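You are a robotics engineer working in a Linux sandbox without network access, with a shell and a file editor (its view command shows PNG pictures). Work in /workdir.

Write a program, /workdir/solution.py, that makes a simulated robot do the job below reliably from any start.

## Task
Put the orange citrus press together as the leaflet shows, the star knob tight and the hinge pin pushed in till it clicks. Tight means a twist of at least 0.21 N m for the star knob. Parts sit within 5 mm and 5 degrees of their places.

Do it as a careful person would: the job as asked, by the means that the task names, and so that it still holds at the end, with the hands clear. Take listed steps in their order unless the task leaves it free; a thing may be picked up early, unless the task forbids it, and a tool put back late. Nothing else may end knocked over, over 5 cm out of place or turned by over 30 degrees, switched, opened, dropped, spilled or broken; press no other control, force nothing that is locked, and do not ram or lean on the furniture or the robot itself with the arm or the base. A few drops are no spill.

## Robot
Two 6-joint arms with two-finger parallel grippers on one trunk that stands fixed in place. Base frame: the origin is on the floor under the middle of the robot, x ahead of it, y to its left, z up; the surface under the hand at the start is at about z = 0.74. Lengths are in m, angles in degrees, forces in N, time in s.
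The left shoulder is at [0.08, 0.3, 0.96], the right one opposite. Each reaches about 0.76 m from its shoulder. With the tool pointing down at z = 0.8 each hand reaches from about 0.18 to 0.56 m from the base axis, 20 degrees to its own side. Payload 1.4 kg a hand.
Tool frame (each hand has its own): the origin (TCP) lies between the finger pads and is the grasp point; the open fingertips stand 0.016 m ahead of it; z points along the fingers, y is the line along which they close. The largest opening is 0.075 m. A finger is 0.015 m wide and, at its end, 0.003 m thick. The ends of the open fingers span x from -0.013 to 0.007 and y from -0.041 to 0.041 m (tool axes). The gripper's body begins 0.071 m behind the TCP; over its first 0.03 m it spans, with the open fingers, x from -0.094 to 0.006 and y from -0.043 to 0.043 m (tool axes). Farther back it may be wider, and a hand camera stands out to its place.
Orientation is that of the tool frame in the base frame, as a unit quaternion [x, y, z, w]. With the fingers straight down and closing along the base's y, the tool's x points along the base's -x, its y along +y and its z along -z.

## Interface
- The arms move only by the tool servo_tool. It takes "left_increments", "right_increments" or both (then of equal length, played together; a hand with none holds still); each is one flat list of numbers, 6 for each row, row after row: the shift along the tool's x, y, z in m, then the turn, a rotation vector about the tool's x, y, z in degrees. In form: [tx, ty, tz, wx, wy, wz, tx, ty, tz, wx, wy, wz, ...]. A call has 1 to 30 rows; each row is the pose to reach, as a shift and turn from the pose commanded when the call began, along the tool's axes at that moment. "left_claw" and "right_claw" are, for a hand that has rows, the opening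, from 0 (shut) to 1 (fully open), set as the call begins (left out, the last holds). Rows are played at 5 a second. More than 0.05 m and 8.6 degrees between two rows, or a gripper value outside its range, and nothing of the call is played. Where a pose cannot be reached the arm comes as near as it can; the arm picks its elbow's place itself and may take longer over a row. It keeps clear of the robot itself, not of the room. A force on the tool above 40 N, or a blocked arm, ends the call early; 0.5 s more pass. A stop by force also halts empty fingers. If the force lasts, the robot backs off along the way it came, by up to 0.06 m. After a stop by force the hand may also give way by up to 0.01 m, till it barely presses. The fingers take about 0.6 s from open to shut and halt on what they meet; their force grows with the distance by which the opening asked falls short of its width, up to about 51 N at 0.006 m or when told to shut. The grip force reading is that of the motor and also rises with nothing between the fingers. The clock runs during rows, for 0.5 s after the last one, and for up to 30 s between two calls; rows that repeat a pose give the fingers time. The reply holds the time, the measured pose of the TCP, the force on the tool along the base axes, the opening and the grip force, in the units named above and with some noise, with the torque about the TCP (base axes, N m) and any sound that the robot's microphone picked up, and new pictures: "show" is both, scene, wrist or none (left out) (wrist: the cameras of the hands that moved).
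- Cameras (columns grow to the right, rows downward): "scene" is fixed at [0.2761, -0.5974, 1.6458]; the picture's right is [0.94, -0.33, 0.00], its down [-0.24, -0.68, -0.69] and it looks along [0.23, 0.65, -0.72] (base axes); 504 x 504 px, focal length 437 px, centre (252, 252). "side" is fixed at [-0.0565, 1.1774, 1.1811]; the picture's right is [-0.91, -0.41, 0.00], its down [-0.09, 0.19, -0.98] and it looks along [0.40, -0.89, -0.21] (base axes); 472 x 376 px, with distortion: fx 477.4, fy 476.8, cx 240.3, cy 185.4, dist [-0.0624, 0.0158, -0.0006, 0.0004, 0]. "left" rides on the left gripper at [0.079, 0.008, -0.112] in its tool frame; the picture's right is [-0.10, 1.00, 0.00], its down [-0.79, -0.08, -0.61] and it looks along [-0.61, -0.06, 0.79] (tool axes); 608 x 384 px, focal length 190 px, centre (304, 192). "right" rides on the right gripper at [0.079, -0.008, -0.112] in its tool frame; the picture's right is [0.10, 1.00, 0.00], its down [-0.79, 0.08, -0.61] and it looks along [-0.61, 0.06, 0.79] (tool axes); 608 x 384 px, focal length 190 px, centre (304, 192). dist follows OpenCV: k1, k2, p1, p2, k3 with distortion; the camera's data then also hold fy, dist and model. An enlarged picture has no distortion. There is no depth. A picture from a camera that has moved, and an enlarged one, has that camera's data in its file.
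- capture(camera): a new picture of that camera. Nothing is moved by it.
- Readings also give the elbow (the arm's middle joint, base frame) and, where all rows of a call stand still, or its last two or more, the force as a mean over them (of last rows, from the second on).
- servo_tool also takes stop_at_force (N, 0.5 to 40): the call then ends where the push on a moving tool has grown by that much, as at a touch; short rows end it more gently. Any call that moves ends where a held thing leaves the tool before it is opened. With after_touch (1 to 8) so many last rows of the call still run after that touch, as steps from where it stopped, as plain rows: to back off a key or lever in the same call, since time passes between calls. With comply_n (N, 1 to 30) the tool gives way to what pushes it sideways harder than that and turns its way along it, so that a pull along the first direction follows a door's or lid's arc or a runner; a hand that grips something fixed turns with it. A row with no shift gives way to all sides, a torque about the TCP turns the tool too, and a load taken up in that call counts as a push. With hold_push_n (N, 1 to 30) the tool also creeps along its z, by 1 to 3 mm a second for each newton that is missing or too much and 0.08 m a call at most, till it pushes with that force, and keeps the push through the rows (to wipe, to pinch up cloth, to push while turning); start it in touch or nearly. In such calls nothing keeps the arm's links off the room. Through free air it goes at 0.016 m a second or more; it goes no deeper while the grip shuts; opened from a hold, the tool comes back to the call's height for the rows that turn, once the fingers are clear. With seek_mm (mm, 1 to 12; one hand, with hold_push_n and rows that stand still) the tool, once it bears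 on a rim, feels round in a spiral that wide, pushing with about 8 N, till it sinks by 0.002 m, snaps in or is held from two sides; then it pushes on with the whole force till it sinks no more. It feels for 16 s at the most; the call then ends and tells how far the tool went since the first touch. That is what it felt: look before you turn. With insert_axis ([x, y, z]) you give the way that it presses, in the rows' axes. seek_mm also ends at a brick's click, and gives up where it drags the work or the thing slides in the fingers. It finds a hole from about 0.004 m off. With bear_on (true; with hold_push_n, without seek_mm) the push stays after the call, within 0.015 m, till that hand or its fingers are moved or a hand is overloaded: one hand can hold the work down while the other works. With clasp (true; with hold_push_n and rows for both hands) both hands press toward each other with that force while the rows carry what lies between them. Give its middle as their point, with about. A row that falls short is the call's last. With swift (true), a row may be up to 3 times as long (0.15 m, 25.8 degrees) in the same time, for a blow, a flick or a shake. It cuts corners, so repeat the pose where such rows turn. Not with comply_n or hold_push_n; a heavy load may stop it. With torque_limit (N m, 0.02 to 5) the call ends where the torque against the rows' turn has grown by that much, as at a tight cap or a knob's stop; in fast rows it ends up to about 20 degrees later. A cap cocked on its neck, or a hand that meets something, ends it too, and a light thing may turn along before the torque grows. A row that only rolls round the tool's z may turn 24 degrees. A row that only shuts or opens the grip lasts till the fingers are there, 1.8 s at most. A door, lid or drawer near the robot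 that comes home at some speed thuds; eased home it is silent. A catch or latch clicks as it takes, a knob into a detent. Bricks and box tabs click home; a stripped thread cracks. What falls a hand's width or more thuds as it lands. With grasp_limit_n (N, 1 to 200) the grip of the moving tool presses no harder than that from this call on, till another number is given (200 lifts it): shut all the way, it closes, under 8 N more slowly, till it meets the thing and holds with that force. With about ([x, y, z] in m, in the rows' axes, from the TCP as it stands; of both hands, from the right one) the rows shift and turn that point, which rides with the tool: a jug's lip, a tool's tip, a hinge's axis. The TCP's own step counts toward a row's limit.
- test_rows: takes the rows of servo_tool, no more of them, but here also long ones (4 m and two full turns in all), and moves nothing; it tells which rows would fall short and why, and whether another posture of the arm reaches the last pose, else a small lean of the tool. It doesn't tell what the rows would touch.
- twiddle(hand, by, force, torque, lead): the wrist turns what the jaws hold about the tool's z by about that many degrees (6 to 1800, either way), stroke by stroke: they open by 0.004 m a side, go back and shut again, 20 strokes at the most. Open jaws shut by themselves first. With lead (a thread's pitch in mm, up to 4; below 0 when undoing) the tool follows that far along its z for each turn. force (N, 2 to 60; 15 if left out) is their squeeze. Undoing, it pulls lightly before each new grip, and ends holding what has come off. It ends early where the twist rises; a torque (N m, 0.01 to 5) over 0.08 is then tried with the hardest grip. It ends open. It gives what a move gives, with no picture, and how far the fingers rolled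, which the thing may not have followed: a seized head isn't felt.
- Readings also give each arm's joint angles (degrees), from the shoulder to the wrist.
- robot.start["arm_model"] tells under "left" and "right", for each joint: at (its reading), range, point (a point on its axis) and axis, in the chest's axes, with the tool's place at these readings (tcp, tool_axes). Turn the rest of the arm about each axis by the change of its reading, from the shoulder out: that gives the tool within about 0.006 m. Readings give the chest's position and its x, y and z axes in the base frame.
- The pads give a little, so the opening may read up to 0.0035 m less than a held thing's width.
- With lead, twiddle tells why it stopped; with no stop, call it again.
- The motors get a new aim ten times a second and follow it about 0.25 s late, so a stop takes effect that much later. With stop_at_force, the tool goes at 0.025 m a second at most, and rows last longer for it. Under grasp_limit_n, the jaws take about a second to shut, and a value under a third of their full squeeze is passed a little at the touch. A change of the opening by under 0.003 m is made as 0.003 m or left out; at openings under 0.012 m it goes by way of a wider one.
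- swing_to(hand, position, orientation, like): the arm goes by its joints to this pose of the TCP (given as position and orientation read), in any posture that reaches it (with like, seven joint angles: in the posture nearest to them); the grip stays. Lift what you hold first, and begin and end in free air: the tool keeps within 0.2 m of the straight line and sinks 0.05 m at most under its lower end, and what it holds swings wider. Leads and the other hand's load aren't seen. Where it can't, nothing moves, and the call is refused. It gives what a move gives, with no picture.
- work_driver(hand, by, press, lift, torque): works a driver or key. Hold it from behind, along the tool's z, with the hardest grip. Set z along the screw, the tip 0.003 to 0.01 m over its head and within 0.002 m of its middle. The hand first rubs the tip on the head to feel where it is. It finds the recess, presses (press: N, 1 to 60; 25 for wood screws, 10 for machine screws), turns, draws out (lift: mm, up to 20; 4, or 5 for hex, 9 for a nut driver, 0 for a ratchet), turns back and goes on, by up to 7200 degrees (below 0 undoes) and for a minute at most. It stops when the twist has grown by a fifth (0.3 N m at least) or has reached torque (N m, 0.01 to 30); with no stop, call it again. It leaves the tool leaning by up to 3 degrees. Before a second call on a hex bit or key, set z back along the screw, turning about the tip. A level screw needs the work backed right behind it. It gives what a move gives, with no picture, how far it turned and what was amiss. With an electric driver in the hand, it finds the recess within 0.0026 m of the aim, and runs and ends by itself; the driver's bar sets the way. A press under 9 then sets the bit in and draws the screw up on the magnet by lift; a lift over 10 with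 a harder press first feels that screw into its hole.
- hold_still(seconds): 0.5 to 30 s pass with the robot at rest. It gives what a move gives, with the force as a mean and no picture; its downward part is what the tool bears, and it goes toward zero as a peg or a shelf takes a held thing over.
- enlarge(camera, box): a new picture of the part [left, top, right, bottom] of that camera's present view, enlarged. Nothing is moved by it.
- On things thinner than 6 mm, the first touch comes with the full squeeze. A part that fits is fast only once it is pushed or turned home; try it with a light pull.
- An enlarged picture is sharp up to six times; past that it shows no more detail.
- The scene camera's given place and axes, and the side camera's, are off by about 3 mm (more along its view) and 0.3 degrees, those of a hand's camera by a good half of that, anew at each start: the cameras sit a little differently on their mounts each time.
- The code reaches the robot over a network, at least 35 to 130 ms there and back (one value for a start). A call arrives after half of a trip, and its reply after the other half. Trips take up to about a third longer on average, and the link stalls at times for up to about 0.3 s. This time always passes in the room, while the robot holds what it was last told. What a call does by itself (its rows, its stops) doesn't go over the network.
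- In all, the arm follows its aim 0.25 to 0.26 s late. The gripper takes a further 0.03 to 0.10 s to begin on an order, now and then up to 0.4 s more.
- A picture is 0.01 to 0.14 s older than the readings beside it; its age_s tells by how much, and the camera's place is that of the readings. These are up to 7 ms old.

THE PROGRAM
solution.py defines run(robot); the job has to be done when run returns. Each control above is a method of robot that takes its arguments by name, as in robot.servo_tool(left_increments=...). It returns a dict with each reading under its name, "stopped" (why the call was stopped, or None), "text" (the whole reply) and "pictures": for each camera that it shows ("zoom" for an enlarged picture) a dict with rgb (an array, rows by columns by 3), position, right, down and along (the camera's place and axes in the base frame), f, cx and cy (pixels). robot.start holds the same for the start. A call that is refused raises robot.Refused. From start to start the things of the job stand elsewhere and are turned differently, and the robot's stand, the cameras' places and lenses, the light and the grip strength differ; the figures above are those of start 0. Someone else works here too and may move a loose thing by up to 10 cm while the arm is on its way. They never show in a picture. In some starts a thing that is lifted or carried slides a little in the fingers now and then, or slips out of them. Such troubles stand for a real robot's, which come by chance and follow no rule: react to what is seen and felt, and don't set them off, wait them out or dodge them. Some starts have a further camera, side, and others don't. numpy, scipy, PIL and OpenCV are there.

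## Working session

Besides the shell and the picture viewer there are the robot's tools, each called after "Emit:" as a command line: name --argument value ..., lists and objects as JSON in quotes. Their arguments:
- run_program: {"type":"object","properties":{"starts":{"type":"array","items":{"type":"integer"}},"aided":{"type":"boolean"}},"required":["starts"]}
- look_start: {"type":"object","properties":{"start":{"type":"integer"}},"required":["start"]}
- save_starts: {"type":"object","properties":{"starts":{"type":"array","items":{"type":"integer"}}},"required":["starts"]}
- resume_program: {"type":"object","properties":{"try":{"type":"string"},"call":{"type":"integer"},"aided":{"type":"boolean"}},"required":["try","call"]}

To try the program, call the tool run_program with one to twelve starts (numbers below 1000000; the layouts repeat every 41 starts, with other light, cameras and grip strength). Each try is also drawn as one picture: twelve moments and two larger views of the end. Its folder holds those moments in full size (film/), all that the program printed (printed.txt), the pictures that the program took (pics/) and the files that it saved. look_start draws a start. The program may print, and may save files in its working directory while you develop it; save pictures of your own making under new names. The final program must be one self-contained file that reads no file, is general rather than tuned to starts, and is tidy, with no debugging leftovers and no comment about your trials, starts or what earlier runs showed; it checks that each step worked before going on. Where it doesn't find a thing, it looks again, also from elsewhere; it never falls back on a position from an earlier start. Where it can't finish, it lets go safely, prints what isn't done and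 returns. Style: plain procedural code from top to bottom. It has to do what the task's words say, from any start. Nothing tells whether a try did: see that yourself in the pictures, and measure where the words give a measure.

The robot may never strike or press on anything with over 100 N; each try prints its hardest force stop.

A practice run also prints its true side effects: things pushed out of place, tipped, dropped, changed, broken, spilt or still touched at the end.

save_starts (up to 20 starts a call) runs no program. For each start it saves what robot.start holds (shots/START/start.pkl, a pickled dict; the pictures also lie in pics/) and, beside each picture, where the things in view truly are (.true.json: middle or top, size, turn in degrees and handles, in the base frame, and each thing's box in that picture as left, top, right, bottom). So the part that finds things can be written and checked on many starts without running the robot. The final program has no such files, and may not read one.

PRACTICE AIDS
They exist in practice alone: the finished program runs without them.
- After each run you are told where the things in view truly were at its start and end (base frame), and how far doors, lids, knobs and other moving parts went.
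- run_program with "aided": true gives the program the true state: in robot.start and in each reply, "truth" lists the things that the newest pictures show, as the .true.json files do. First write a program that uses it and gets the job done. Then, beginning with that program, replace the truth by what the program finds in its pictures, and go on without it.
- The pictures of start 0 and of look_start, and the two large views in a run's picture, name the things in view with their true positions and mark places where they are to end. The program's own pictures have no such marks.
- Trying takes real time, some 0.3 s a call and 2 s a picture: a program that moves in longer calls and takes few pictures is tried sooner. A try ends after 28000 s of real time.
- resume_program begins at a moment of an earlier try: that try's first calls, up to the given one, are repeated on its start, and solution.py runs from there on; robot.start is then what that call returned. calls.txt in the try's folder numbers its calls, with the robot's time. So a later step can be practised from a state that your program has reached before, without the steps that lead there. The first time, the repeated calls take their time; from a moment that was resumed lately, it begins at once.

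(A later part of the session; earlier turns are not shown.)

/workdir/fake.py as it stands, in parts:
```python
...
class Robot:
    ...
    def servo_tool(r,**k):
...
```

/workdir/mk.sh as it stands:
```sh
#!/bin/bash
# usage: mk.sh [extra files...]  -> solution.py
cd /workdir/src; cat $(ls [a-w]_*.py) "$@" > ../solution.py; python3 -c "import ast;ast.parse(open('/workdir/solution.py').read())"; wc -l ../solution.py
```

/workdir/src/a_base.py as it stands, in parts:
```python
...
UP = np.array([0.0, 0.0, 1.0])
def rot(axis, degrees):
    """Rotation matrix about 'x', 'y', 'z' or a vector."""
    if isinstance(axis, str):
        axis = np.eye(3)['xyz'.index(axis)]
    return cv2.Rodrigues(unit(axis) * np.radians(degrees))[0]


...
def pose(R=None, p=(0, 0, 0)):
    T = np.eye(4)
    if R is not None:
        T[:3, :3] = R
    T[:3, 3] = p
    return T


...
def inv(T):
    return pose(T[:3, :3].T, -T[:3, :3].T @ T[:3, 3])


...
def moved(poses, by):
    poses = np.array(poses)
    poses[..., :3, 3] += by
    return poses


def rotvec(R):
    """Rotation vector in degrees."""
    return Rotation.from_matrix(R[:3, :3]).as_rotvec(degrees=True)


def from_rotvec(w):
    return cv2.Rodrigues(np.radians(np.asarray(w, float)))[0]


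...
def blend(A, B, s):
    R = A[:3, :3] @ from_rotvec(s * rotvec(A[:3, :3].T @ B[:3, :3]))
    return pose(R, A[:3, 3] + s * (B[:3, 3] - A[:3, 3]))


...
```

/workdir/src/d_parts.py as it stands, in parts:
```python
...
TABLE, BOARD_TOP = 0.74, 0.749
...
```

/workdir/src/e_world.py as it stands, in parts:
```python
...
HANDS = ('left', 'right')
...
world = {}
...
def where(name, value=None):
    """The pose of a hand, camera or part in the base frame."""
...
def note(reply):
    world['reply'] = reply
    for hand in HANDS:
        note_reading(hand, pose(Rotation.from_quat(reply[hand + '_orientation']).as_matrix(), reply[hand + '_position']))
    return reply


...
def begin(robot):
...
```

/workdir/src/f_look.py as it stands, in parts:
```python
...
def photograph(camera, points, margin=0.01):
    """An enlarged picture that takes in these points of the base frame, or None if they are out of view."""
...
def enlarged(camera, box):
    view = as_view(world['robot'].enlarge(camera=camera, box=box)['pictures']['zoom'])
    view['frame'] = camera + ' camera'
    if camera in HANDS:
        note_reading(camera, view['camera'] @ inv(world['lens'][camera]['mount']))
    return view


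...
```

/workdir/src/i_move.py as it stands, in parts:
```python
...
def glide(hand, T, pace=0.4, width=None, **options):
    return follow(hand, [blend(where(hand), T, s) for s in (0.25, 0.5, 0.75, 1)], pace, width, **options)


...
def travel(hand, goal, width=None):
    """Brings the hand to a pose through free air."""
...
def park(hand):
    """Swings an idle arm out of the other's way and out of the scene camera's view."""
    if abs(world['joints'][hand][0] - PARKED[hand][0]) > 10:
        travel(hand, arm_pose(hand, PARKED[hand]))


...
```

View /workdir/start0/pics/000_scene.png

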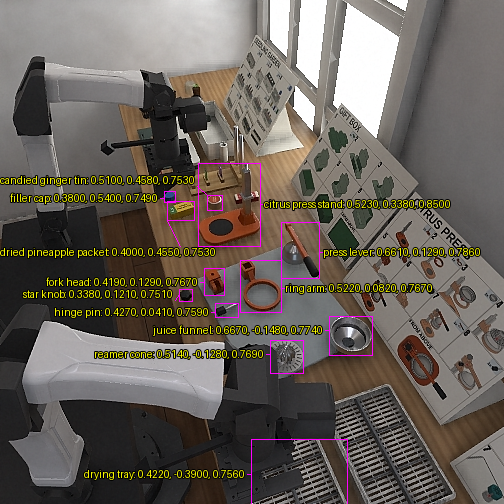

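```bash
cd /workdir; ls runs/010_start6 | head -50; head -120 runs/010_start6/log.txt | cut -c1-190
```

```text
calls.txt
film
film.png
log.txt
m001.jpg
m002.jpg
m003.jpg
m004.jpg
m005.jpg
m006.jpg
m007.jpg
m008.jpg
m009.jpg
m010.jpg
m011.jpg
m012.jpg
m013.jpg
m014.jpg
m015.jpg
m016.jpg
m017.jpg
m018.jpg
m019.jpg
m020.jpg
m021.jpg
m022.jpg
m023.jpg
pics
printed.txt
solution.py
states.pkl
  #1 servo l n3  t1 off [-0.1 -0.2 -0.7] 0.2deg F[-2.9, 1.9, -1.7] w74.9 
  #2 servo r n3  t2 off [ 0.4 -0.1  0.1] 0.3deg F[-2.9, -1.5, -2.0] w74.9 
move_stand() #2
choose_stand_carry() #2
   cpu 0.1s cost 1.6
take(left stand lean20 w20) #2
park(right) #2
  #3 servo r n25  t8 off [0.6  1.14 0.74] 0.2deg F[-0.6, -2.1, 0.5] w74.9 
  #4 servo l n15 w=40  t12 off [-0.49  1.75  1.68] 0.4deg F[-4.5, 0.6, -1.8] w39.9 
   EXTRA 1.95 times; it has an f, cx and cy of its own 
  m001 #5 left  stand ok=1 score 0.76 moved [ 1.28  4.67 -1.41] [ 0.97 -1.18 -1.69] | err [4.72 2.08 0.05] yaw -1.8 | 0.3s
  #6 servo l n2  t14 off [-0.29 -0.35 -1.06] 0.2deg F[-7.5, 1.5, -1.6] w39.9 
   EXTRA 1.92 times; it has an f, cx and cy of its own 
  m002 #7 left  stand ok=1 score 0.74 moved [-0.58 -0.5  -0.17] [ 0.05 -0.    0.08] | err [4.92 2.77 0.06] yaw -1.6 | 0.3s
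  #8 servo l n5 {'stop_at_force': 20} t16 off [-1.78  0.06 -2.99] 0.9deg F[5.3, -1.4, 0.1] w39.9 
  #9 servo l n1  t17 off [-0.38 -0.68 -0.04] 0.5deg F[6.0, -0.9, 0.5] w39.9 
  #10 servo l n3 w=0  t18 off [-0.4 -0.2  0.5] 0.1deg F[-1.5, -0.3, -0.1] w19.8 
  #11 servo l n6  t20 off [ 11.09   4.38 -11.8 ] 2.2deg F[-8.2, 0.4, -26.6] w20.1 
  #12 servo l n4  t22 off [ 2.82  1.49 -4.09] 1.3deg F[4.7, 0.1, -24.4] w20.1 
  #13 servo l n2  t23 off [0.33 1.1  0.41] 0.6deg F[11.6, -0.7, -19.7] w20.1 
   EXTRA 1.52 times; it has an f, cx and cy of its own 
  m003 #14 left  stand ok=1 score 0.75 moved [-1.63  0.41 -0.18] [0.22 0.63 0.52] | err [0.41 0.48 4.81] yaw -1.0 | 0.5s
  #15 servo l n30  t30 off [-26.52  -1.44   7.56] 5.9deg F[7.0, 0.5, -20.4] w20.1 
  #16 servo l n23  t36 off [-3.61 -9.49  2.31] 3.6deg F[-4.0, 1.8, -25.2] w20.1 
   EXTRA 1.53 times; it has an f, cx and cy of its own 
  m004 #17 left  stand ok=1 score 0.77 moved [-2.08  6.59 -1.42] [1.72 0.78 0.51] | err [ 3.65 -0.5  -1.03] yaw -0.9 | 0.3s
  #18 servo l n4  t38 off [-2.9  -1.77 -0.5 ] 1.4deg F[5.1, -3.1, -20.5] w20.1 
  #19 servo l n2  t39 off [-1.5  -0.47 -0.5 ] 0.7deg F[1.2, -2.5, -23.5] w20.1 
  #20 servo l n6  t40 off [-1.06  0.31  3.2 ] 0.3deg F[0.3, -2.2, -14.0] w20.1 
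  #21 servo l n3 w=40  t42 off [9.5 1.3 3.2] 2.8deg F[-2.6, -0.6, -3.3] w39.5 
  #22 servo l n5  t44 off [13.49 -0.74  2.22] 4.3deg F[0.5, -0.5, -1.5] w39.1 
   EXTRA 1.97 times; it has an f, cx and cy of its own 
  m005 #23 left  stand ok=1 score 0.75 moved [-7.04  0.88 -0.62] [ 0.2   1.32 -0.76] | err [ 6.36  2.14 -0.05] yaw -0.6 | 0.2s
choose_carry(ring) #23
   cpu 0.2s cost 2.4
take(left ring lean4 w14) #23
park(right) #23
  #24 servo l n30 w=34  t52 off [-1.18  5.    0.33] 1.3deg F[-3.7, 1.6, -0.3] w33.1 
  #25 servo l n2 w=34  t53 off [ 1.85 -2.21  0.36] 0.6deg F[1.8, -0.9, 0.8] w33.1 
   EXTRA 2.52 times; it has an f, cx and cy of its own 
  m006 #26 left  ring ok=1 score 0.81 moved [2.04 4.56 0.04] [ 0.09 -0.18 -0.26] | err [ 3.06 -1.57  0.3 ] yaw -0.2 | 0.2s
  #27 servo l n6 {'stop_at_force': 20} t56 off [-0.81  1.08  0.34] 0.4deg F[-1.0, 1.4, 0.7] w33.1 
  #28 servo l n1  t57 off [ 1.23 -0.91 -0.17] 0.1deg F[-4.8, 2.9, 0.9] w33.1 
  #29 servo l n1  t58 off [-1.96  1.58 -2.37] 0.6deg F[4.3, -3.1, -0.9] w33.1 
  #30 servo l n3 w=0  t59 off [ 0.1 -0.1 -0.2] 0.3deg F[4.0, -3.0, -0.5] w13.7 
lift(left ring lean4 w14) #30
  #31 servo l n5  t61 off [ 0.49  0.18 -2.21] 0.1deg F[0.2, 0.0, -3.5] w13.7 
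   EXTRA 2.26 times; it has an f, cx and cy of its own 
  m007 #32 left  ring ok=1 score 0.84 moved [ 0.62 -1.76  1.01] [ 0.08 -0.39  0.71] | err [ 4.56 -0.91  1.52] yaw -0.5 | 0.2s
fit(left ring lean4 w14) #32
line_up(left ring . .) #32
  #33 servo l n20  t66 off [-0.54  0.39  1.88] 0.2deg F[1.6, -0.5, 0.4] w13.7 
   EXTRA 1.86 times; it has an f, cx and cy of its own 
  m008 #34 left  ring ok=1 score 0.83 moved [ 0.1  -0.11 -0.22] [-0.1  -0.09  0.06] | err [ 5.9  -0.28  0.14] yaw 0.4 | 0.2s
  m009 #34 left  stand ok=1 score 0.74 moved [-2.58 -3.79  0.93] [-0.35  0.34  0.25] | err [ 4.46  0.83 -0.09] yaw -0.6 | 0.1s
  #35 servo l n2  t67 off [-1.47  0.82  0.97] 0.2deg F[2.1, 0.5, -0.3] w13.7 
  #36 servo l n1  t68 off [-0.28  0.51 -0.32] 0.2deg F[-1.1, 1.6, -1.2] w13.7 
   EXTRA 1.88 times; it has an f, cx and cy of its own 
  m010 #37 left  ring ok=1 score 0.82 moved [ 0.1  -0.09 -0.11] [-0.12  0.07 -0.  ] | err [ 5.51 -0.93 -1.57] yaw -0.7 | 0.2s
  m011 #37 left  stand ok=1 score 0.73 moved [-0.18 -0.72  0.11] [-0.05  0.1  -0.03] | err [ 4.55  0.54 -0.1 ] yaw -0.6 | 0.0s
  #38 servo l n1  t70 off [-0.42  0.19 -0.82] 0.2deg F[-2.6, 1.3, -3.1] w13.7 
  #39 servo l n1  t70 off [ 0.78 -0.01 -0.52] 0.1deg F[-2.7, 1.7, -2.5] w13.7 
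  #40 servo l n1  t71 off [ 0.58 -0.21 -0.32] 0.1deg F[1.4, 0.7, -1.5] w13.7 
  #41 servo l n24 {'stop_at_force': 15} t77 off [0.08 0.   0.94] 0.3deg F[0.5, -0.4, 0.6] w13.7 
let_go(left ring lean4 w14) #41
  #42 servo l n3 w=26  t78 off [-0.4 -0.3 -0.3] 0.2deg F[1.4, 0.5, -0.4] w25.5 
  #43 servo l n6  t80 off [ 1.09 -1.25 -1.38] 0.3deg F[0.3, 0.1, -1.2] w25.5 
   EXTRA 2.54 times; it has an f, cx and cy of its own 
  m012 #44 left  ring ok=1 score 0.73 moved [-0.18 -1.04 -0.24] [-0.08  0.77 -0.4 ] | err [ 5.66 -0.52 -0.99] yaw -1.1 | 0.2s
choose_carry(funnel) #44
   cpu 0.3s cost 2.2
take(right funnel lean50 w5) #44
park(left) #44
  #45 servo l n21  t86 off [-3.17 -1.29  2.62] 0.7deg F[1.6, -1.0, -2.7] w25.5 
  #46 servo r n29 w=25  t92 off [-1.19  0.52  1.13] 0.3deg F[-0.3, -0.1, 1.9] w24.7 
   EXTRA 3.97 times; it has an f, cx and cy of its own 
  m013 #47 right funnel ok=1 score 0.62 moved [-1.87 -3.2  -3.12] [-1.19  0.96  3.26] | err [ 0.32  0.05 -0.01] yaw -0.0 | 0.5s
  #48 servo r n3  t94 off [ 0.46 -0.76  0.26] 0.9deg F[-2.6, -1.2, 0.6] w24.7 
   EXTRA 3.95 times; it has an f, cx and cy of its own 
  m014 #49 right funnel ok=1 score 0.61 moved [ 0.1  -0.39 -0.05] [-0.02 -0.01 -0.28] | err [-0.94 -0.13 -0.18] yaw 0.0 | 0.5s
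  #50 servo r n6 {'stop_at_force': 20} t97 off [-0.34  0.09 -1.18] 0.2deg F[-4.4, -0.9, 1.1] w24.7 
  #51 servo r n1  t98 off [-0.44 -0.52  0.07] 0.2deg F[-3.7, -0.1, 1.1] w24.7 
  #52 servo r n3 w=0  t99 off [-0.3  0.  -0.2] 0.2deg F[-0.6, 0.1, 2.1] w2.7 
lift(right funnel lean50 w5) #52
  #53 servo r n5  t101 off [-1.46 -0.83 -4.52] 0.6deg F[1.6, 1.1, -2.3] w2.7 
   EXTRA 3.28 times; it has an f, cx and cy of its own 
  m015 #54 right funnel ok=1 score 0.68 moved [-2.96  0.38  0.69] [ 1.38 -0.01 -0.31] | err [ 0.71 -0.3   1.56] yaw 0.0 | 0.4s
fit(right funnel lean50 w5) #54
line_up(right funnel . .) #54
  #55 servo r n21  t107 off [-2.34 -0.05  0.76] 0.3deg F[-2.1, -2.9, -0.2] w2.7 
   EXTRA 1.89 times; it has an f, cx and cy of its own 
  m016 #56 right funnel ok=1 score 0.73 moved [-0.95  0.    0.3 ] [0.1  0.26 0.1 ] | err [ 0.22 -0.59  7.46] yaw -0.0 | 0.2s
  m017 #56 right stand ok=1 score 0.73 moved [-3.89 -8.1   5.48] [-1.96 -0.77  5.73] | err [6.18 4.88 0.02] yaw 1.3 | 0.1s
  m018 #56 right ring ok=0 score 0.50 moved [0. 0. 0.] [0. 0. 0.] | err [ 7.25  3.81 -0.85] yaw 0.7 | 0.1s
  #57 servo r n5  t109 off [ 1.26 -2.18 -2.15] 0.5deg F[-1.3, -3.2, -1.5] w2.7 
  #58 servo r n1  t110 off [0.38 0.44 0.69] 0.3deg F[2.9, 4.3, -0.1] w2.7 
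  #59 servo r n1  t111 off [-0.41  0.64 -0.21] 0.3deg F[-2.8, -5.7, -2.9] w2.7 
   EXTRA 1.95 times; it has an f, cx and cy of its own 
  m019 #60 right funnel ok=1 score 0.75 moved [-0.5  -0.02  0.1 ] [ 0.09  0.01 -0.01] | err [ 5.82 -1.04  0.73] yaw 0.0 | 0.2s
  m020 #60 right stand ok=0 score 0.44 moved [0. 0. 0.] [0. 0. 0.] | err [6.19 4.89 0.02] yaw 1.3 | 0.0s
  m021 #60 right ring ok=0 score 0.48 moved [0. 0. 0.] [0. 0. 0.] | err [ 7.26  3.83 -0.85] yaw 0.7 | 0.1s
  #61 servo r n1  t112 off [ 0.13 -1.79 -2.58] 0.5deg F[2.4, 4.7, -0.4] w2.7 
  #62 servo r n1  t113 off [-0.27 -0.68 -2.37] 0.5deg F[3.0, 4.2, -1.1] w2.7 
  #63 servo r n1  t114 off [ 1.24 -0.18  2.03] 0.3deg F[3.2, 6.6, -0.7] w2.7 
  #64 servo r n11 {'stop_at_force': 15} t117 off [0.79 0.28 7.65] 0.7deg F[-1.6, -3.2, 4.8] w2.7 
let_go(right funnel lean50 w5) #64
  #65 servo r n3 w=15  t119 off [ 0.9 -0.2  1.3] 0.2deg F[-0.2, -0.6, 0.9] w14.8 
  #66 servo r n6  t121 off [-1.1   0.84 -7.76] 0.7deg F[4.4, 6.6, -0.1] w14.8 
   EXTRA 3.80 times; it has an f, cx and cy of its own 
  m022 #67 right funnel ok=0 score 0.39 moved [0. 0. 0.] [0. 0. 0.] | err [ 6.32 -1.02 -9.  ] yaw -0.0 | 0.5s
choose_carry(cone) #67
   cpu 0.2s cost 2.2
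take(left cone lean45 w49) #67
park(right) #67
  #68 servo r n30  t129 off [-3.2   0.62 -6.52] 0.6deg F[2.1, -2.8, 1.0] w14.8 
  #69 servo r n11  t132 off [ 0.47 -0.81  1.81] 0.5deg F[-2.8, -1.9, 0.9] w14.8 
  #70 servo l n30 w=69  t139 off [-2.5  -4.42  0.4 ] 0.6deg F[1.3, 0.0, 0.8] w69.2 
  #71 servo l n11 w=69  t142 off [ 3.11  0.62 -0.57] 0.7deg F[-4.5, 5.1, 2.1] w69.2 
   EXTRA 3.90 times; it has an f, cx and cy of its own 
  m023 #72 left  cone ok=0 score 0.32 moved [0. 0. 0.] [0. 0. 0.] | err [0.   0.   0.85] yaw -0.0 | 0.6s
```

```bash
cd /workdir; head -c 1200 runs/010_start6/calls.txt; echo; ls runs/010_start6/pics | head -5; cat mont.py
```

```text
1 1.2 s servo_tool
2 2.5 s servo_tool
3 8.3 s servo_tool
4 12.1 s servo_tool
5 12.2 s enlarge
6 13.6 s servo_tool
7 13.7 s enlarge
8 16.2 s servo_tool
9 17.0 s servo_tool
10 18.5 s servo_tool
11 20.4 s servo_tool
12 21.9 s servo_tool
13 22.9 s servo_tool
14 23.1 s enlarge
15 30.3 s servo_tool
16 35.5 s servo_tool
17 35.7 s enlarge
18 37.5 s servo_tool
19 38.6 s servo_tool
20 40.5 s servo_tool
21 41.9 s servo_tool
22 43.6 s servo_tool
23 43.7 s enlarge
24 52.0 s servo_tool
25 53.1 s servo_tool
26 53.3 s enlarge
27 55.9 s servo_tool
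28 56.8 s servo_tool
29 57.6 s servo_tool
30 59.1 s servo_tool
31 60.8 s servo_tool
32 60.9 s enlarge
33 65.9 s servo_tool
34 66.0 s enlarge
35 67.4 s servo_tool
36 68.2 s servo_tool
37 68.4 s enlarge
38 69.5 s servo_tool
39 70.3 s servo_tool
40 71.2 s servo_tool
41 76.7 s servo_tool
42 78.1 s servo_tool
43 80.0 s servo_tool
44 80.2 s enlarge
45 85.6 s servo_tool
46 92.2 s servo_tool
47 92.3 s enlarge
48 94.1 s servo_tool
49 94.2 s enlarge
50 97.1 s servo_tool
51 98.0 s servo_tool
52 99.4 s servo_tool
53 101.1 s servo_tool
54 101.3 s enlarge
55 106.8 s servo_tool
56 107.0 s enlarge
57 109.1 s servo_tool
58 110.0 s servo_tool
59 111.0 s servo_tool
60 111.2
000_left.json
000_left.png
000_right.json
000_right.png
000_scene.json
import sys,cv2,numpy as np,os
def mont(files,cols=4,out='/tmp/m.png',w=None,label=True):
    ims=[cv2.imread(f) if isinstance(f,str) else f for f in files]
    if w: ims=[cv2.resize(i,(w,int(i.shape[0]*w/i.shape[1])),interpolation=cv2.INTER_AREA) for i in ims]
    H=max(i.shape[0] for i in ims); W=max(i.shape[1] for i in ims)
    M=np.zeros((H*((len(ims)+cols-1)//cols),W*min(cols,len(ims)),3),np.uint8)
    for k,i in enumerate(ims):
        y,x=(k//cols)*H,(k%cols)*W
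        M[y:y+i.shape[0],x:x+i.shape[1]]=i
        if label and isinstance(files[k],str): cv2.putText(M,os.path.basename(files[k])[:-4],(x+3,y+14),0,0.5,(0,255,255),1)
    cv2.imwrite(out,M)
if __name__=='__main__':
    mont(sys.argv[3:],int(sys.argv[1]),w=int(sys.argv[2]) or None)
```

```bash
cd /workdir; cat > src/exp5.py <<'EOF'

import pickle, traceback
def run(robot):
    begin(robot)
    D = dict(start=robot.start, pics={}, moves=[])
    try:
        for hand in HANDS:
            glide(hand, moved(where(hand), (1.0 - where(hand)[2, 3]) * UP))
        for hand in HANDS: park(hand)
        r = robot.capture(camera='scene'); D['truth'] = {t['name']: t for t in r['truth']}; D['pics']['native'] = r['pictures']['scene']
        D['joints'] = dict(world['joints'])
        tr = D['truth']
        def shot(key, cam, pts, m):
            v = photograph(cam, np.array(pts, float), m)
            if v is not None: D['pics'][key] = {k: v[k] for k in v if k != 'layers'}
        shot('area', 'scene', [(x, y, z) for x in AREA[:, 0] for y in AREA[:, 1] for z in (TABLE, 0.8)], 0)
        b = [t for t in tr.values() if 'size' in t and abs(max(t['size']) - .36) < .01]
        c = np.array(b[0]['centre']) if b else np.array([.45, -.09, .745])
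        shot('board', 'scene', [c + (x, y, z) for x in (-.2, .22) for y in (-.22, .24) for z in (0, 0.04)], 0)
        TN = dict(ring='ring arm', head='fork head', lever='press lever', pin='hinge pin', knob='star knob', cone='reamer cone', funnel='juice funnel', stand='citrus press stand')
        for n, t in TN.items():
            if t in tr: shot(n, 'scene', [tr[t]['centre']], np.max(tr[t]['size']) / 2 + .015)
        hand = 'left'
        for T in (pose(rot('y', 180), (.37, .15, .99)), pose(rot('y', 165), (.5, .0, .86))):
            travel(hand, T)
            if T[2, 3] > .9:
                v = enlarged(hand, [0, 0, 608, 384]); D['pics']['left'] = {k: v[k] for k in v if k != 'layers'}
            base = aim = world['reading'][hand]; dice = np.random.default_rng(0); rec = [(aim, aim)]
            for k in range(36):
                new = base @ pose(from_rotvec(dice.normal(size=3) * .7), dice.normal(size=3) * .002) if k % 3 else blend(aim, base, .4)
                S = inv(aim) @ new
                note(robot.servo_tool(left_increments=[float(v) for v in (*S[:3, 3], *rotvec(S))] * (1 + k % 2)))
                aim = new; rec.append((aim, world['reading'][hand]))
            D['moves'].append(rec)
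    except Exception:
        print(traceback.format_exc()[-300:])
    pickle.dump(D, open('data.pkl', 'wb'))
EOF
./mk.sh exp5.py
```

```text
1603 ../solution.py
```

Emit:
run_program --starts '[0,2,3,8,12,16,20,23,30,31,34,35]' --aided true

```text
start 0: the program ran to its end; ended at 86 s after 90 calls; force stops 0; side effects: none; picture: runs/011_start0/film.png
truly, at the start (base frame, m): citrus press stand middle [0.523, 0.338, 0.85], turned -175.0 degrees; ring arm middle [0.522, 0.082, 0.767], turned -82.0 degrees; juice funnel middle [0.667, -0.148, 0.774], turned 104.0 degrees; reamer cone middle [0.514, -0.128, 0.769], turned 106.0 degrees; fork head middle [0.419, 0.129, 0.767], turned -82.0 degrees; press lever middle [0.661, 0.129, 0.786], turned -91.0 degrees; star knob middle [0.338, 0.121, 0.751], turned 66.0 degrees; hinge pin middle [0.427, 0.041, 0.759], turned -82.0 degrees; drying tray middle [0.422, -0.39, 0.756], turned -90.0 degrees; dried pineapple packet middle [0.4, 0.455, 0.753], turned -82.0 degrees; candied ginger tin middle [0.51, 0.458, 0.753], turned -105.0 degrees; filler cap middle [0.38, 0.54, 0.749], turned -90.0 degrees; vent cap middle [0.52, -0.225, 0.75], turned -90.0 degrees; dryer lid middle [0.418, -0.66, 0.758], turned -90.0 degrees; chard marker middle [0.465, 0.575, 0.775], turned -90.0 degrees; level float middle [0.375, 0.615, 0.781], turned -90.0 degrees
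truly, at the end (base frame, m): citrus press stand middle [0.523, 0.338, 0.85], turned -175.0 degrees; ring arm middle [0.522, 0.082, 0.767], turned -82.0 degrees; juice funnel middle [0.667, -0.148, 0.774], turned 104.0 degrees; reamer cone middle [0.514, -0.128, 0.769], turned 106.0 degrees; fork head middle [0.419, 0.129, 0.767], turned -82.0 degrees; press lever middle [0.661, 0.129, 0.786], turned -91.0 degrees; star knob middle [0.338, 0.121, 0.751], turned 66.0 degrees; hinge pin middle [0.427, 0.041, 0.759], turned -82.0 degrees; parts board middle [0.547, 0.014, 0.744], turned -82.0 degrees; vent cap middle [0.52, -0.225, 0.75], turned -90.0 degrees; leaflet middle [0.852, -0.169, 0.873], turned -89.0 degrees; drying tray middle [0.422, -0.39, 0.756], turned -90.0 degrees; drying tray middle [0.617, -0.39, 0.756], turned -90.0 degrees

start 2: the program ran to its end; ended at 85 s after 90 calls; force stops 0; side effects: none; picture: runs/011_start2/film.png
truly, at the start (base frame, m): citrus press stand middle [0.394, 0.273, 0.85], turned -177.0 degrees; ring arm middle [0.434, 0.048, 0.767], turned 89.0 degrees; juice funnel middle [0.588, -0.132, 0.769], turned 29.0 degrees; reamer cone middle [0.348, -0.137, 0.769], turned -135.0 degrees; fork head middle [0.309, 0.12, 0.767], turned -91.0 degrees; press lever middle [0.579, 0.193, 0.773], turned 90.0 degrees; star knob middle [0.243, -0.139, 0.751], turned 177.0 degrees; hinge pin middle [0.302, 0.033, 0.759], turned -91.0 degrees; parts board middle [0.417, -0.015, 0.744], turned -91.0 degrees; dried pineapple packet middle [0.3, 0.405, 0.753], turned -82.0 degrees; candied ginger tin middle [0.41, 0.408, 0.753], turned -105.0 degrees; berry bar middle [0.515, 0.4, 0.75], turned -96.0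 degrees; filler cap middle [0.28, 0.49, 0.749], turned -90.0 degrees; vent cap middle [0.42, -0.275, 0.75], turned -90.0 degrees; chard marker middle [0.365, 0.525, 0.775], turned -90.0 degrees; lamp post middle [0.531, 0.498, 0.835], turned -90.0 degrees
truly, at the end (base frame, m): citrus press stand middle [0.394, 0.273, 0.85], turned -177.0 degrees; ring arm middle [0.434, 0.048, 0.767], turned 89.0 degrees; juice funnel middle [0.588, -0.132, 0.769], turned 29.0 degrees; reamer cone middle [0.348, -0.137, 0.769], turned -135.0 degrees; fork head middle [0.309, 0.12, 0.767], turned -91.0 degrees; press lever middle [0.579, 0.193, 0.773], turned 90.0 degrees; star knob middle [0.243, -0.139, 0.751], turned 177.0 degrees; hinge pin middle [0.302, 0.033, 0.759], turned -91.0 degrees; parts board middle [0.417, -0.015, 0.744], turned -91.0 degrees; vent cap middle [0.42, -0.275, 0.75], turned -90.0 degrees; leaflet middle [0.766, 0.198, 0.873], turned -94.0 degrees; leaflet middle [0.759, -0.249, 0.873], turned -87.0 degrees; berry bar middle [0.515, 0.4, 0.75], turned -96.0 degrees; candied ginger tin middle [0.41, 0.408, 0.753], turned -105.0 degrees; drying tray middle [0.322, -0.44, 0.756], turned -90.0 degrees

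start 3: the program ran to its end; ended at 52 s after 54 calls; force stops 1, the hardest at 50 N; side effects: press stand is still touched; picture: runs/011_start3/film.png
truly, at the start (base frame, m): citrus press stand middle [0.462, 0.109, 0.85], turned 40.0 degrees; ring arm middle [0.495, -0.119, 0.767], turned -90.0 degrees; juice funnel middle [0.647, -0.316, 0.774], turned 83.0 degrees; reamer cone middle [0.464, -0.33, 0.769], turned -17.0 degrees; fork head middle [0.4, -0.057, 0.767], turned -90.0 degrees; press lever middle [0.61, -0.134, 0.786], turned -90.0 degrees; star knob middle [0.454, -0.236, 0.76], turned -32.0 degrees; hinge pin middle [0.395, -0.145, 0.759], turned -90.0 degrees; dried pineapple packet middle [0.4, 0.255, 0.753], turned -82.0 degrees; parts board middle [0.51, -0.19, 0.744], turned -90.0 degrees; filler cap middle [0.38, 0.34, 0.749], turned -90.0 degrees; candied ginger tin middle [0.51, 0.258, 0.753], turned -105.0 degrees; chard marker middle [0.465, 0.375, 0.775], turned -90.0 degrees; level float middle [0.375, 0.415, 0.781], turned -90.0 degrees; vent cap middle [0.52, -0.425, 0.75], turned -90.0 degrees; kale marker middle [0.515, 0.375, 0.775], turned -90.0 degrees
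truly, at the end (base frame, m): citrus press stand middle [0.465, 0.106, 0.852], turned 40.0 degrees; ring arm middle [0.495, -0.119, 0.767], turned -90.0 degrees; juice funnel middle [0.647, -0.316, 0.774], turned 83.0 degrees; reamer cone middle [0.464, -0.33, 0.769], turned -17.0 degrees; fork head middle [0.4, -0.057, 0.767], turned -90.0 degrees; press lever middle [0.61, -0.134, 0.786], turned -90.0 degrees; star knob middle [0.454, -0.236, 0.76], turned -32.0 degrees; hinge pin middle [0.395, -0.145, 0.759], turned -90.0 degrees; dried pineapple packet middle [0.4, 0.255, 0.753], turned -82.0 degrees; candied ginger tin middle [0.51, 0.258, 0.753], turned -105.0 degrees; berry bar middle [0.615, 0.25, 0.75], turned -96.0 degrees; filler cap middle [0.38, 0.34, 0.749], turned -90.0 degrees; chard marker middle [0.465, 0.375, 0.775], turned -90.0 degrees; kale marker middle [0.515, 0.375, 0.775], turned -90.0 degrees; lamp post middle [0.631, 0.348, 0.835], turned -90.0 degrees; basil marker middle [0.565, 0.375, 0.775], turned -90.0 degrees
Traceback (most recent call last):
  File "solution.py", line 1591, in run
    travel(hand, T)
    ~~~~~~^^^^^^^^^
  File "solution.py", line 1401, in travel
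    raise Trouble('the ' + hand + ' arm was stopped on its way')
<run_path>.Trouble: the left arm was stopped on its way

start 8: the program ran to its end; ended at 85 s after 90 calls; force stops 0; side effects: none; picture: runs/011_start8/film.png
truly, at the start (base frame, m): citrus press stand middle [0.451, 0.283, 0.85], turned -1.0 degrees; ring arm middle [0.44, 0.05, 0.767], turned -104.0 degrees; juice funnel middle [0.497, -0.16, 0.774], turned -104.0 degrees; reamer cone middle [0.388, -0.103, 0.769], turned -104.0 degrees; fork head middle [0.362, 0.132, 0.767], turned -104.0 degrees; press lever middle [0.548, 0.008, 0.786], turned -104.0 degrees; star knob middle [0.316, -0.003, 0.76], turned 69.0 degrees; hinge pin middle [0.337, 0.048, 0.759], turned -104.0 degrees; dried pineapple packet middle [0.3, 0.405, 0.753], turned -82.0 degrees; parts board middle [0.438, -0.023, 0.744], turned -104.0 degrees; candied ginger tin middle [0.41, 0.408, 0.753], turned -105.0 degrees; filler cap middle [0.28, 0.49, 0.749], turned -90.0 degrees; chard marker middle [0.365, 0.525, 0.775], turned -90.0 degrees; vent cap middle [0.42, -0.275, 0.75], turned -90.0 degrees; berry bar middle [0.515, 0.4, 0.75], turned -96.0 degrees; kale marker middle [0.415, 0.525, 0.775], turned -90.0 degrees
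truly, at the end (base frame, m): citrus press stand middle [0.451, 0.283, 0.85], turned -1.0 degrees; ring arm middle [0.44, 0.05, 0.767], turned -104.0 degrees; juice funnel middle [0.497, -0.16, 0.774], turned -104.0 degrees; reamer cone middle [0.388, -0.103, 0.769], turned -104.0 degrees; fork head middle [0.362, 0.132, 0.767], turned -104.0 degrees; press lever middle [0.548, 0.008, 0.786], turned -104.0 degrees; star knob middle [0.316, -0.003, 0.76], turned 69.0 degrees; hinge pin middle [0.337, 0.048, 0.759], turned -104.0 degrees; parts board middle [0.438, -0.023, 0.744], turned -104.0 degrees; vent cap middle [0.42, -0.275, 0.75], turned -90.0 degrees; leaflet middle [0.759, -0.211, 0.873], turned -96.0 degrees; berry bar middle [0.515, 0.4, 0.75], turned -96.0 degrees; candied ginger tin middle [0.41, 0.408, 0.753], turned -105.0 degrees; leaflet middle [0.771, 0.337, 0.873], turned -89.0 degrees

start 12: the program ran to its end; ended at 85 s after 90 calls; force stops 0; side effects: none; picture: runs/011_start12/film.png
truly, at the start (base frame, m): citrus press stand middle [0.467, 0.256, 0.85], turned -93.0 degrees; ring arm middle [0.492, 0.031, 0.767], turned -92.0 degrees; juice funnel middle [0.644, -0.187, 0.774], turned 155.0 degrees; reamer cone middle [0.502, -0.142, 0.769], turned -90.0 degrees; fork head middle [0.4, 0.096, 0.767], turned -92.0 degrees; press lever middle [0.607, 0.011, 0.786], turned -92.0 degrees; star knob middle [0.319, -0.133, 0.754], turned -84.0 degrees; hinge pin middle [0.391, 0.009, 0.759], turned -92.0 degrees; drying tray middle [0.422, -0.44, 0.756], turned -90.0 degrees; dried pineapple packet middle [0.4, 0.405, 0.753], turned -82.0 degrees; candied ginger tin middle [0.51, 0.408, 0.753], turned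 -105.0 degrees; filler cap middle [0.38, 0.49, 0.749], turned -90.0 degrees; vent cap middle [0.52, -0.275, 0.75], turned -90.0 degrees; chard marker middle [0.465, 0.525, 0.775], turned -90.0 degrees; dryer lid middle [0.418, -0.71, 0.758], turned -90.0 degrees; parts board middle [0.504, -0.041, 0.744], turned -92.0 degrees
truly, at the end (base frame, m): citrus press stand middle [0.467, 0.256, 0.85], turned -93.0 degrees; ring arm middle [0.492, 0.031, 0.767], turned -92.0 degrees; juice funnel middle [0.644, -0.187, 0.774], turned 155.0 degrees; reamer cone middle [0.502, -0.142, 0.769], turned -90.0 degrees; fork head middle [0.4, 0.096, 0.767], turned -92.0 degrees; press lever middle [0.607, 0.011, 0.786], turned -92.0 degrees; star knob middle [0.319, -0.133, 0.754], turned -84.0 degrees; hinge pin middle [0.391, 0.009, 0.759], turned -92.0 degrees; parts board middle [0.504, -0.041, 0.744], turned -92.0 degrees; vent cap middle [0.52, -0.275, 0.75], turned -90.0 degrees; candied ginger tin middle [0.51, 0.408, 0.753], turned -105.0 degrees; leaflet middle [0.856, -0.2, 0.873], turned -86.0 degrees; dried pineapple packet middle [0.4, 0.405, 0.753], turned -82.0 degrees; berry bar middle [0.615, 0.4, 0.75], turned -96.0 degrees

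start 16: the program ran to its end; ended at 89 s after 90 calls; force stops 0; side effects: none; picture: runs/011_start16/film.png
truly, at the start (base frame, m): citrus press stand middle [0.479, 0.214, 0.85], turned -161.0 degrees; ring arm middle [0.502, 0.025, 0.767], turned 91.0 degrees; juice funnel middle [0.618, -0.272, 0.769], turned -160.0 degrees; reamer cone middle [0.399, -0.225, 0.769], turned 121.0 degrees; fork head middle [0.354, 0.042, 0.767], turned -91.0 degrees; press lever middle [0.641, -0.023, 0.775], turned 77.0 degrees; star knob middle [0.321, -0.09, 0.76], turned 139.0 degrees; hinge pin middle [0.348, -0.046, 0.759], turned -91.0 degrees; parts board middle [0.462, -0.093, 0.744], turned -91.0 degrees; dried pineapple packet middle [0.35, 0.355, 0.753], turned -82.0 degrees; candied ginger tin middle [0.46, 0.358, 0.753], turned -105.0 degrees; filler cap middle [0.33, 0.44, 0.749], turned -90.0 degrees; vent cap middle [0.47, -0.325, 0.75], turned -90.0 degrees; chard marker middle [0.415, 0.475, 0.775], turned -90.0 degrees; berry bar middle [0.565, 0.35, 0.75], turned -96.0 degrees; kale marker middle [0.465, 0.475, 0.775], turned -90.0 degrees
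truly, at the end (base frame, m): citrus press stand middle [0.479, 0.214, 0.85], turned -161.0 degrees; ring arm middle [0.502, 0.025, 0.767], turned 91.0 degrees; juice funnel middle [0.618, -0.272, 0.769], turned -160.0 degrees; reamer cone middle [0.399, -0.225, 0.769], turned 121.0 degrees; fork head middle [0.354, 0.042, 0.767], turned -91.0 degrees; press lever middle [0.641, -0.023, 0.775], turned 77.0 degrees; star knob middle [0.321, -0.09, 0.76], turned 139.0 degrees; hinge pin middle [0.348, -0.046, 0.759], turned -91.0 degrees; parts board middle [0.462, -0.093, 0.744], turned -91.0 degrees; vent cap middle [0.47, -0.325, 0.75], turned -90.0 degrees; berry bar middle [0.565, 0.35, 0.75], turned -96.0 degrees; candied ginger tin middle [0.46, 0.358, 0.753], turned -105.0 degrees; leaflet middle [0.812, 0.241, 0.873], turned -90.0 degrees; dried pineapple packet middle [0.35, 0.355, 0.753], turned -82.0 degrees; leaflet middle [0.804, -0.307, 0.873], turned -94.0 degrees

start 20: the program ran to its end; ended at 93 s after 90 calls; force stops 0; side effects: none; picture: runs/011_start20/film.png
truly, at the start (base frame, m): citrus press stand middle [0.467, 0.223, 0.85], turned -87.0 degrees; ring arm middle [0.502, -0.017, 0.767], turned -96.0 degrees; juice funnel middle [0.646, -0.202, 0.774], turned 170.0 degrees; reamer cone middle [0.454, -0.204, 0.769], turned 82.0 degrees; fork head middle [0.414, 0.055, 0.767], turned -96.0 degrees; press lever middle [0.651, 0.073, 0.786], turned 86.0 degrees; star knob middle [0.357, -0.182, 0.76], turned 87.0 degrees; hinge pin middle [0.4, -0.032, 0.759], turned -96.0 degrees; drying tray middle [0.422, -0.49, 0.756], turned -90.0 degrees; dried pineapple packet middle [0.4, 0.355, 0.753], turned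 -82.0 degrees; vent cap middle [0.52, -0.325, 0.75], turned -90.0 degrees; candied ginger tin middle [0.51, 0.358, 0.753], turned -105.0 degrees; filler cap middle [0.38, 0.44, 0.749], turned -90.0 degrees; dryer lid middle [0.418, -0.76, 0.758], turned -90.0 degrees; drying tray middle [0.617, -0.49, 0.756], turned -90.0 degrees; parts board middle [0.509, -0.089, 0.744], turned -96.0 degrees
truly, at the end (base frame, m): citrus press stand middle [0.467, 0.223, 0.85], turned -87.0 degrees; ring arm middle [0.502, -0.017, 0.767], turned -96.0 degrees; juice funnel middle [0.646, -0.202, 0.774], turned 170.0 degrees; reamer cone middle [0.454, -0.204, 0.769], turned 82.0 degrees; fork head middle [0.414, 0.055, 0.767], turned -96.0 degrees; press lever middle [0.651, 0.073, 0.786], turned 86.0 degrees; star knob middle [0.357, -0.182, 0.76], turned 87.0 degrees; hinge pin middle [0.4, -0.032, 0.759], turned -96.0 degrees; parts board middle [0.509, -0.089, 0.744], turned -96.0 degrees; vent cap middle [0.52, -0.325, 0.75], turned -90.0 degrees; candied ginger tin middle [0.51, 0.358, 0.753], turned -105.0 degrees; dried pineapple packet middle [0.4, 0.355, 0.753], turned -82.0 degrees; berry bar middle [0.615, 0.35, 0.75], turned -96.0 degrees; leaflet middle [0.849, -0.255, 0.873], turned -88.0 degrees; leaflet middle [0.862, 0.269, 0.873], turned -94.0 degrees

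start 23: the program ran to its end; ended at 91 s after 90 calls; force stops 0; side effects: none; picture: runs/011_start23/film.png
truly, at the start (base frame, m): citrus press stand middle [0.397, 0.166, 0.85], turned -88.0 degrees; ring arm middle [0.336, -0.063, 0.767], turned -91.0 degrees; juice funnel middle [0.47, -0.256, 0.774], turned 115.0 degrees; reamer cone middle [0.238, -0.292, 0.769], turned -79.0 degrees; fork head middle [0.242, -0.001, 0.767], turned -91.0 degrees; press lever middle [0.483, -0.065, 0.786], turned -90.0 degrees; star knob middle [0.17, -0.174, 0.754], turned 95.0 degrees; hinge pin middle [0.236, -0.088, 0.759], turned -91.0 degrees; parts board middle [0.35, -0.134, 0.744], turned -91.0 degrees; candied ginger tin middle [0.36, 0.308, 0.753], turned -105.0 degrees; dried pineapple packet middle [0.25, 0.305, 0.753], turned -82.0 degrees; berry bar middle [0.465, 0.3, 0.75], turned -96.0 degrees; vent cap middle [0.37, -0.375, 0.75], turned -90.0 degrees; lamp post middle [0.481, 0.398, 0.835], turned -90.0 degrees; filler cap middle [0.23, 0.39, 0.749], turned -90.0 degrees; chard marker middle [0.315, 0.425, 0.775], turned -90.0 degrees
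truly, at the end (base frame, m): citrus press stand middle [0.397, 0.166, 0.85], turned -88.0 degrees; ring arm middle [0.336, -0.063, 0.767], turned -91.0 degrees; juice funnel middle [0.47, -0.256, 0.774], turned 115.0 degrees; reamer cone middle [0.238, -0.292, 0.769], turned -79.0 degrees; fork head middle [0.242, -0.001, 0.767], turned -91.0 degrees; press lever middle [0.483, -0.065, 0.786], turned -90.0 degrees; star knob middle [0.17, -0.174, 0.754], turned 95.0 degrees; hinge pin middle [0.236, -0.088, 0.759], turned -91.0 degrees; parts board middle [0.35, -0.134, 0.744], turned -91.0 degrees; leaflet middle [0.668, 0.204, 0.873], turned -91.0 degrees; berry bar middle [0.465, 0.3, 0.75], turned -96.0 degrees; candied ginger tin middle [0.36, 0.308, 0.753], turned -105.0 degrees; leaflet middle [0.707, -0.289, 0.873], turned -93.0 degrees; lamp post middle [0.481, 0.398, 0.835], turned -90.0 degrees; dried pineapple packet middle [0.25, 0.305, 0.753], turned -82.0 degrees; drying tray middle [0.272, -0.54, 0.756], turned -90.0 degrees

start 30: the program ran to its end; ended at 90 s after 90 calls; force stops 0; side effects: none; picture: runs/011_start30/film.png
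truly, at the start (base frame, m): citrus press stand middle [0.435, 0.21, 0.85], turned -95.0 degrees; ring arm middle [0.476, -0.025, 0.767], turned -90.0 degrees; juice funnel middle [0.615, -0.227, 0.774], turned -162.0 degrees; reamer cone middle [0.474, -0.188, 0.769], turned -84.0 degrees; fork head middle [0.381, 0.037, 0.767], turned -90.0 degrees; press lever middle [0.618, -0.013, 0.786], turned -73.0 degrees; star knob middle [0.38, -0.214, 0.76], turned -163.0 degrees; hinge pin middle [0.375, -0.05, 0.759], turned -90.0 degrees; dried pineapple packet middle [0.35, 0.355, 0.753], turned -82.0 degrees; parts board middle [0.49, -0.096, 0.744], turned -90.0 degrees; vent cap middle [0.47, -0.325, 0.75], turned -90.0 degrees; candied ginger tin middle [0.46, 0.358, 0.753], turned -105.0 degrees; filler cap middle [0.33, 0.44, 0.749], turned -90.0 degrees; chard marker middle [0.415, 0.475, 0.775], turned -90.0 degrees; berry bar middle [0.565, 0.35, 0.75], turned -96.0 degrees; kale marker middle [0.465, 0.475, 0.775], turned -90.0 degrees
truly, at the end (base frame, m): citrus press stand middle [0.435, 0.21, 0.85], turned -95.0 degrees; ring arm middle [0.476, -0.025, 0.767], turned -90.0 degrees; juice funnel middle [0.615, -0.227, 0.774], turned -162.0 degrees; reamer cone middle [0.474, -0.188, 0.769], turned -84.0 degrees; fork head middle [0.381, 0.037, 0.767], turned -90.0 degrees; press lever middle [0.618, -0.013, 0.786], turned -73.0 degrees; star knob middle [0.38, -0.214, 0.76], turned -163.0 degrees; hinge pin middle [0.375, -0.05, 0.759], turned -90.0 degrees; parts board middle [0.49, -0.096, 0.744], turned -90.0 degrees; vent cap middle [0.47, -0.325, 0.75], turned -90.0 degrees; berry bar middle [0.565, 0.35, 0.75], turned -96.0 degrees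; candied ginger tin middle [0.46, 0.358, 0.753], turned -105.0 degrees; leaflet middle [0.81, 0.227, 0.873], turned -90.0 degrees; dried pineapple packet middle [0.35, 0.355, 0.753], turned -82.0 degrees; leaflet middle [0.82, -0.281, 0.873], turned -92.0 degrees; lamp post middle [0.581, 0.448, 0.835], turned -90.0 degrees

start 31: the program ran to its end; ended at 88 s after 90 calls; force stops 0; side effects: none; picture: runs/011_start31/film.png
truly, at the start (base frame, m): citrus press stand middle [0.473, 0.238, 0.85], turned 9.0 degrees; ring arm middle [0.484, -0.034, 0.767], turned -88.0 degrees; juice funnel middle [0.662, -0.256, 0.769], turned 6.0 degrees; reamer cone middle [0.408, -0.22, 0.769], turned 24.0 degrees; fork head middle [0.384, 0.052, 0.767], turned -87.0 degrees; press lever middle [0.644, 0.012, 0.786], turned 85.0 degrees; star knob middle [0.448, 0.14, 0.751], turned -122.0 degrees; hinge pin middle [0.384, -0.036, 0.759], turned -87.0 degrees; dried pineapple packet middle [0.4, 0.355, 0.753], turned -82.0 degrees; parts board middle [0.501, -0.076, 0.744], turned -87.0 degrees; filler cap middle [0.38, 0.44, 0.749], turned -90.0 degrees; candied ginger tin middle [0.51, 0.358, 0.753], turned -105.0 degrees; chard marker middle [0.465, 0.475, 0.775], turned -90.0 degrees; level float middle [0.375, 0.515, 0.781], turned -90.0 degrees; kale marker middle [0.515, 0.475, 0.775], turned -90.0 degrees; vent cap middle [0.52, -0.325, 0.75], turned -90.0 degrees
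truly, at the end (base frame, m): citrus press stand middle [0.473, 0.238, 0.85], turned 9.0 degrees; ring arm middle [0.484, -0.034, 0.767], turned -88.0 degrees; juice funnel middle [0.662, -0.256, 0.769], turned 6.0 degrees; reamer cone middle [0.408, -0.22, 0.769], turned 24.0 degrees; fork head middle [0.384, 0.052, 0.767], turned -87.0 degrees; press lever middle [0.644, 0.012, 0.786], turned 85.0 degrees; star knob middle [0.448, 0.14, 0.751], turned -122.0 degrees; hinge pin middle [0.384, -0.036, 0.759], turned -87.0 degrees; parts board middle [0.501, -0.076, 0.744], turned -87.0 degrees; vent cap middle [0.52, -0.325, 0.75], turned -90.0 degrees; candied ginger tin middle [0.51, 0.358, 0.753], turned -105.0 degrees; dried pineapple packet middle [0.4, 0.355, 0.753], turned -82.0 degrees; berry bar middle [0.615, 0.35, 0.75], turned -96.0 degrees; leaflet middle [0.835, 0.258, 0.873], turned -94.0 degrees; leaflet middle [0.841, -0.279, 0.873], turned -96.0 degrees

start 34: the program ran to its end; ended at 92 s after 90 calls; force stops 0; side effects: none; picture: runs/011_start34/film.png
truly, at the start (base frame, m): citrus press stand middle [0.404, 0.216, 0.85], turned -149.0 degrees; ring arm middle [0.432, -0.008, 0.767], turned -89.0 degrees; juice funnel middle [0.539, -0.199, 0.774], turned -89.0 degrees; reamer cone middle [0.32, -0.222, 0.769], turned -77.0 degrees; fork head middle [0.336, 0.052, 0.767], turned -89.0 degrees; press lever middle [0.622, -0.016, 0.775], turned -98.0 degrees; star knob middle [0.285, -0.139, 0.754], turned 43.0 degrees; hinge pin middle [0.332, -0.036, 0.759], turned -89.0 degrees; parts board middle [0.448, -0.079, 0.744], turned -89.0 degrees; vent cap middle [0.47, -0.325, 0.75], turned -90.0 degrees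; dried pineapple packet middle [0.35, 0.355, 0.753], turned -82.0 degrees; candied ginger tin middle [0.46, 0.358, 0.753], turned -105.0 degrees; filler cap middle [0.33, 0.44, 0.749], turned -90.0 degrees; drying tray middle [0.372, -0.49, 0.756], turned -90.0 degrees
truly, at the end (base frame, m): citrus press stand middle [0.404, 0.216, 0.85], turned -149.0 degrees; ring arm middle [0.432, -0.008, 0.767], turned -89.0 degrees; juice funnel middle [0.539, -0.199, 0.774], turned -89.0 degrees; reamer cone middle [0.32, -0.222, 0.769], turned -77.0 degrees; fork head middle [0.336, 0.052, 0.767], turned -89.0 degrees; press lever middle [0.622, -0.016, 0.775], turned -98.0 degrees; star knob middle [0.285, -0.139, 0.754], turned 43.0 degrees; hinge pin middle [0.332, -0.036, 0.759], turned -89.0 degrees; parts board middle [0.448, -0.079, 0.744], turned -89.0 degrees; vent cap middle [0.47, -0.325, 0.75], turned -90.0 degrees; berry bar middle [0.565, 0.35, 0.75], turned -96.0 degrees; candied ginger tin middle [0.46, 0.358, 0.753], turned -105.0 degrees; leaflet middle [0.785, 0.263, 0.873], turned -92.0 degrees; dried pineapple packet middle [0.35, 0.355, 0.753], turned -82.0 degrees; leaflet middle [0.805, -0.266, 0.873], turned -93.0 degrees; lamp post middle [0.581, 0.448, 0.835], turned -90.0 degrees

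start 35: the program ran to its end; ended at 90 s after 90 calls; force stops 0; side effects: none; picture: runs/011_start35/film.png
truly, at the start (base frame, m): citrus press stand middle [0.365, 0.186, 0.85], turned 171.0 degrees; ring arm middle [0.329, -0.082, 0.767], turned -88.0 degrees; juice funnel middle [0.522, -0.257, 0.769], turned -61.0 degrees; reamer cone middle [0.319, -0.244, 0.769], turned -88.0 degrees; fork head middle [0.233, -0.023, 0.767], turned -88.0 degrees; press lever middle [0.495, -0.015, 0.786], turned -80.0 degrees; star knob middle [0.183, -0.289, 0.754], turned 96.0 degrees; hinge pin middle [0.23, -0.111, 0.759], turned -88.0 degrees; parts board middle [0.346, -0.153, 0.744], turned -88.0 degrees; dried pineapple packet middle [0.25, 0.305, 0.753], turned -82.0 degrees; vent cap middle [0.37, -0.375, 0.75], turned -90.0 degrees; candied ginger tin middle [0.36, 0.308, 0.753], turned -105.0 degrees; berry bar middle [0.465, 0.3, 0.75], turned -96.0 degrees; filler cap middle [0.23, 0.39, 0.749], turned -90.0 degrees; chard marker middle [0.315, 0.425, 0.775], turned -90.0 degrees; lamp post middle [0.481, 0.398, 0.835], turned -90.0 degrees
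truly, at the end (base frame, m): citrus press stand middle [0.365, 0.186, 0.85], turned 171.0 degrees; ring arm middle [0.329, -0.082, 0.767], turned -88.0 degrees; juice funnel middle [0.522, -0.257, 0.769], turned -61.0 degrees; reamer cone middle [0.319, -0.244, 0.769], turned -88.0 degrees; fork head middle [0.233, -0.023, 0.767], turned -88.0 degrees; press lever middle [0.495, -0.015, 0.786], turned -80.0 degrees; star knob middle [0.183, -0.289, 0.754], turned 96.0 degrees; hinge pin middle [0.23, -0.111, 0.759], turned -88.0 degrees; leaflet middle [0.703, 0.15, 0.873], turned -96.0 degrees; parts board middle [0.346, -0.153, 0.744], turned -88.0 degrees; berry bar middle [0.465, 0.3, 0.75], turned -96.0 degrees; candied ginger tin middle [0.36, 0.308, 0.753], turned -105.0 degrees; lamp post middle [0.481, 0.398, 0.835], turned -90.0 degrees; dried pineapple packet middle [0.25, 0.305, 0.753], turned -82.0 degrees; leaflet middle [0.685, -0.351, 0.873], turned -90.0 degrees; drying tray middle [0.272, -0.54, 0.756], turned -90.0 degrees
```

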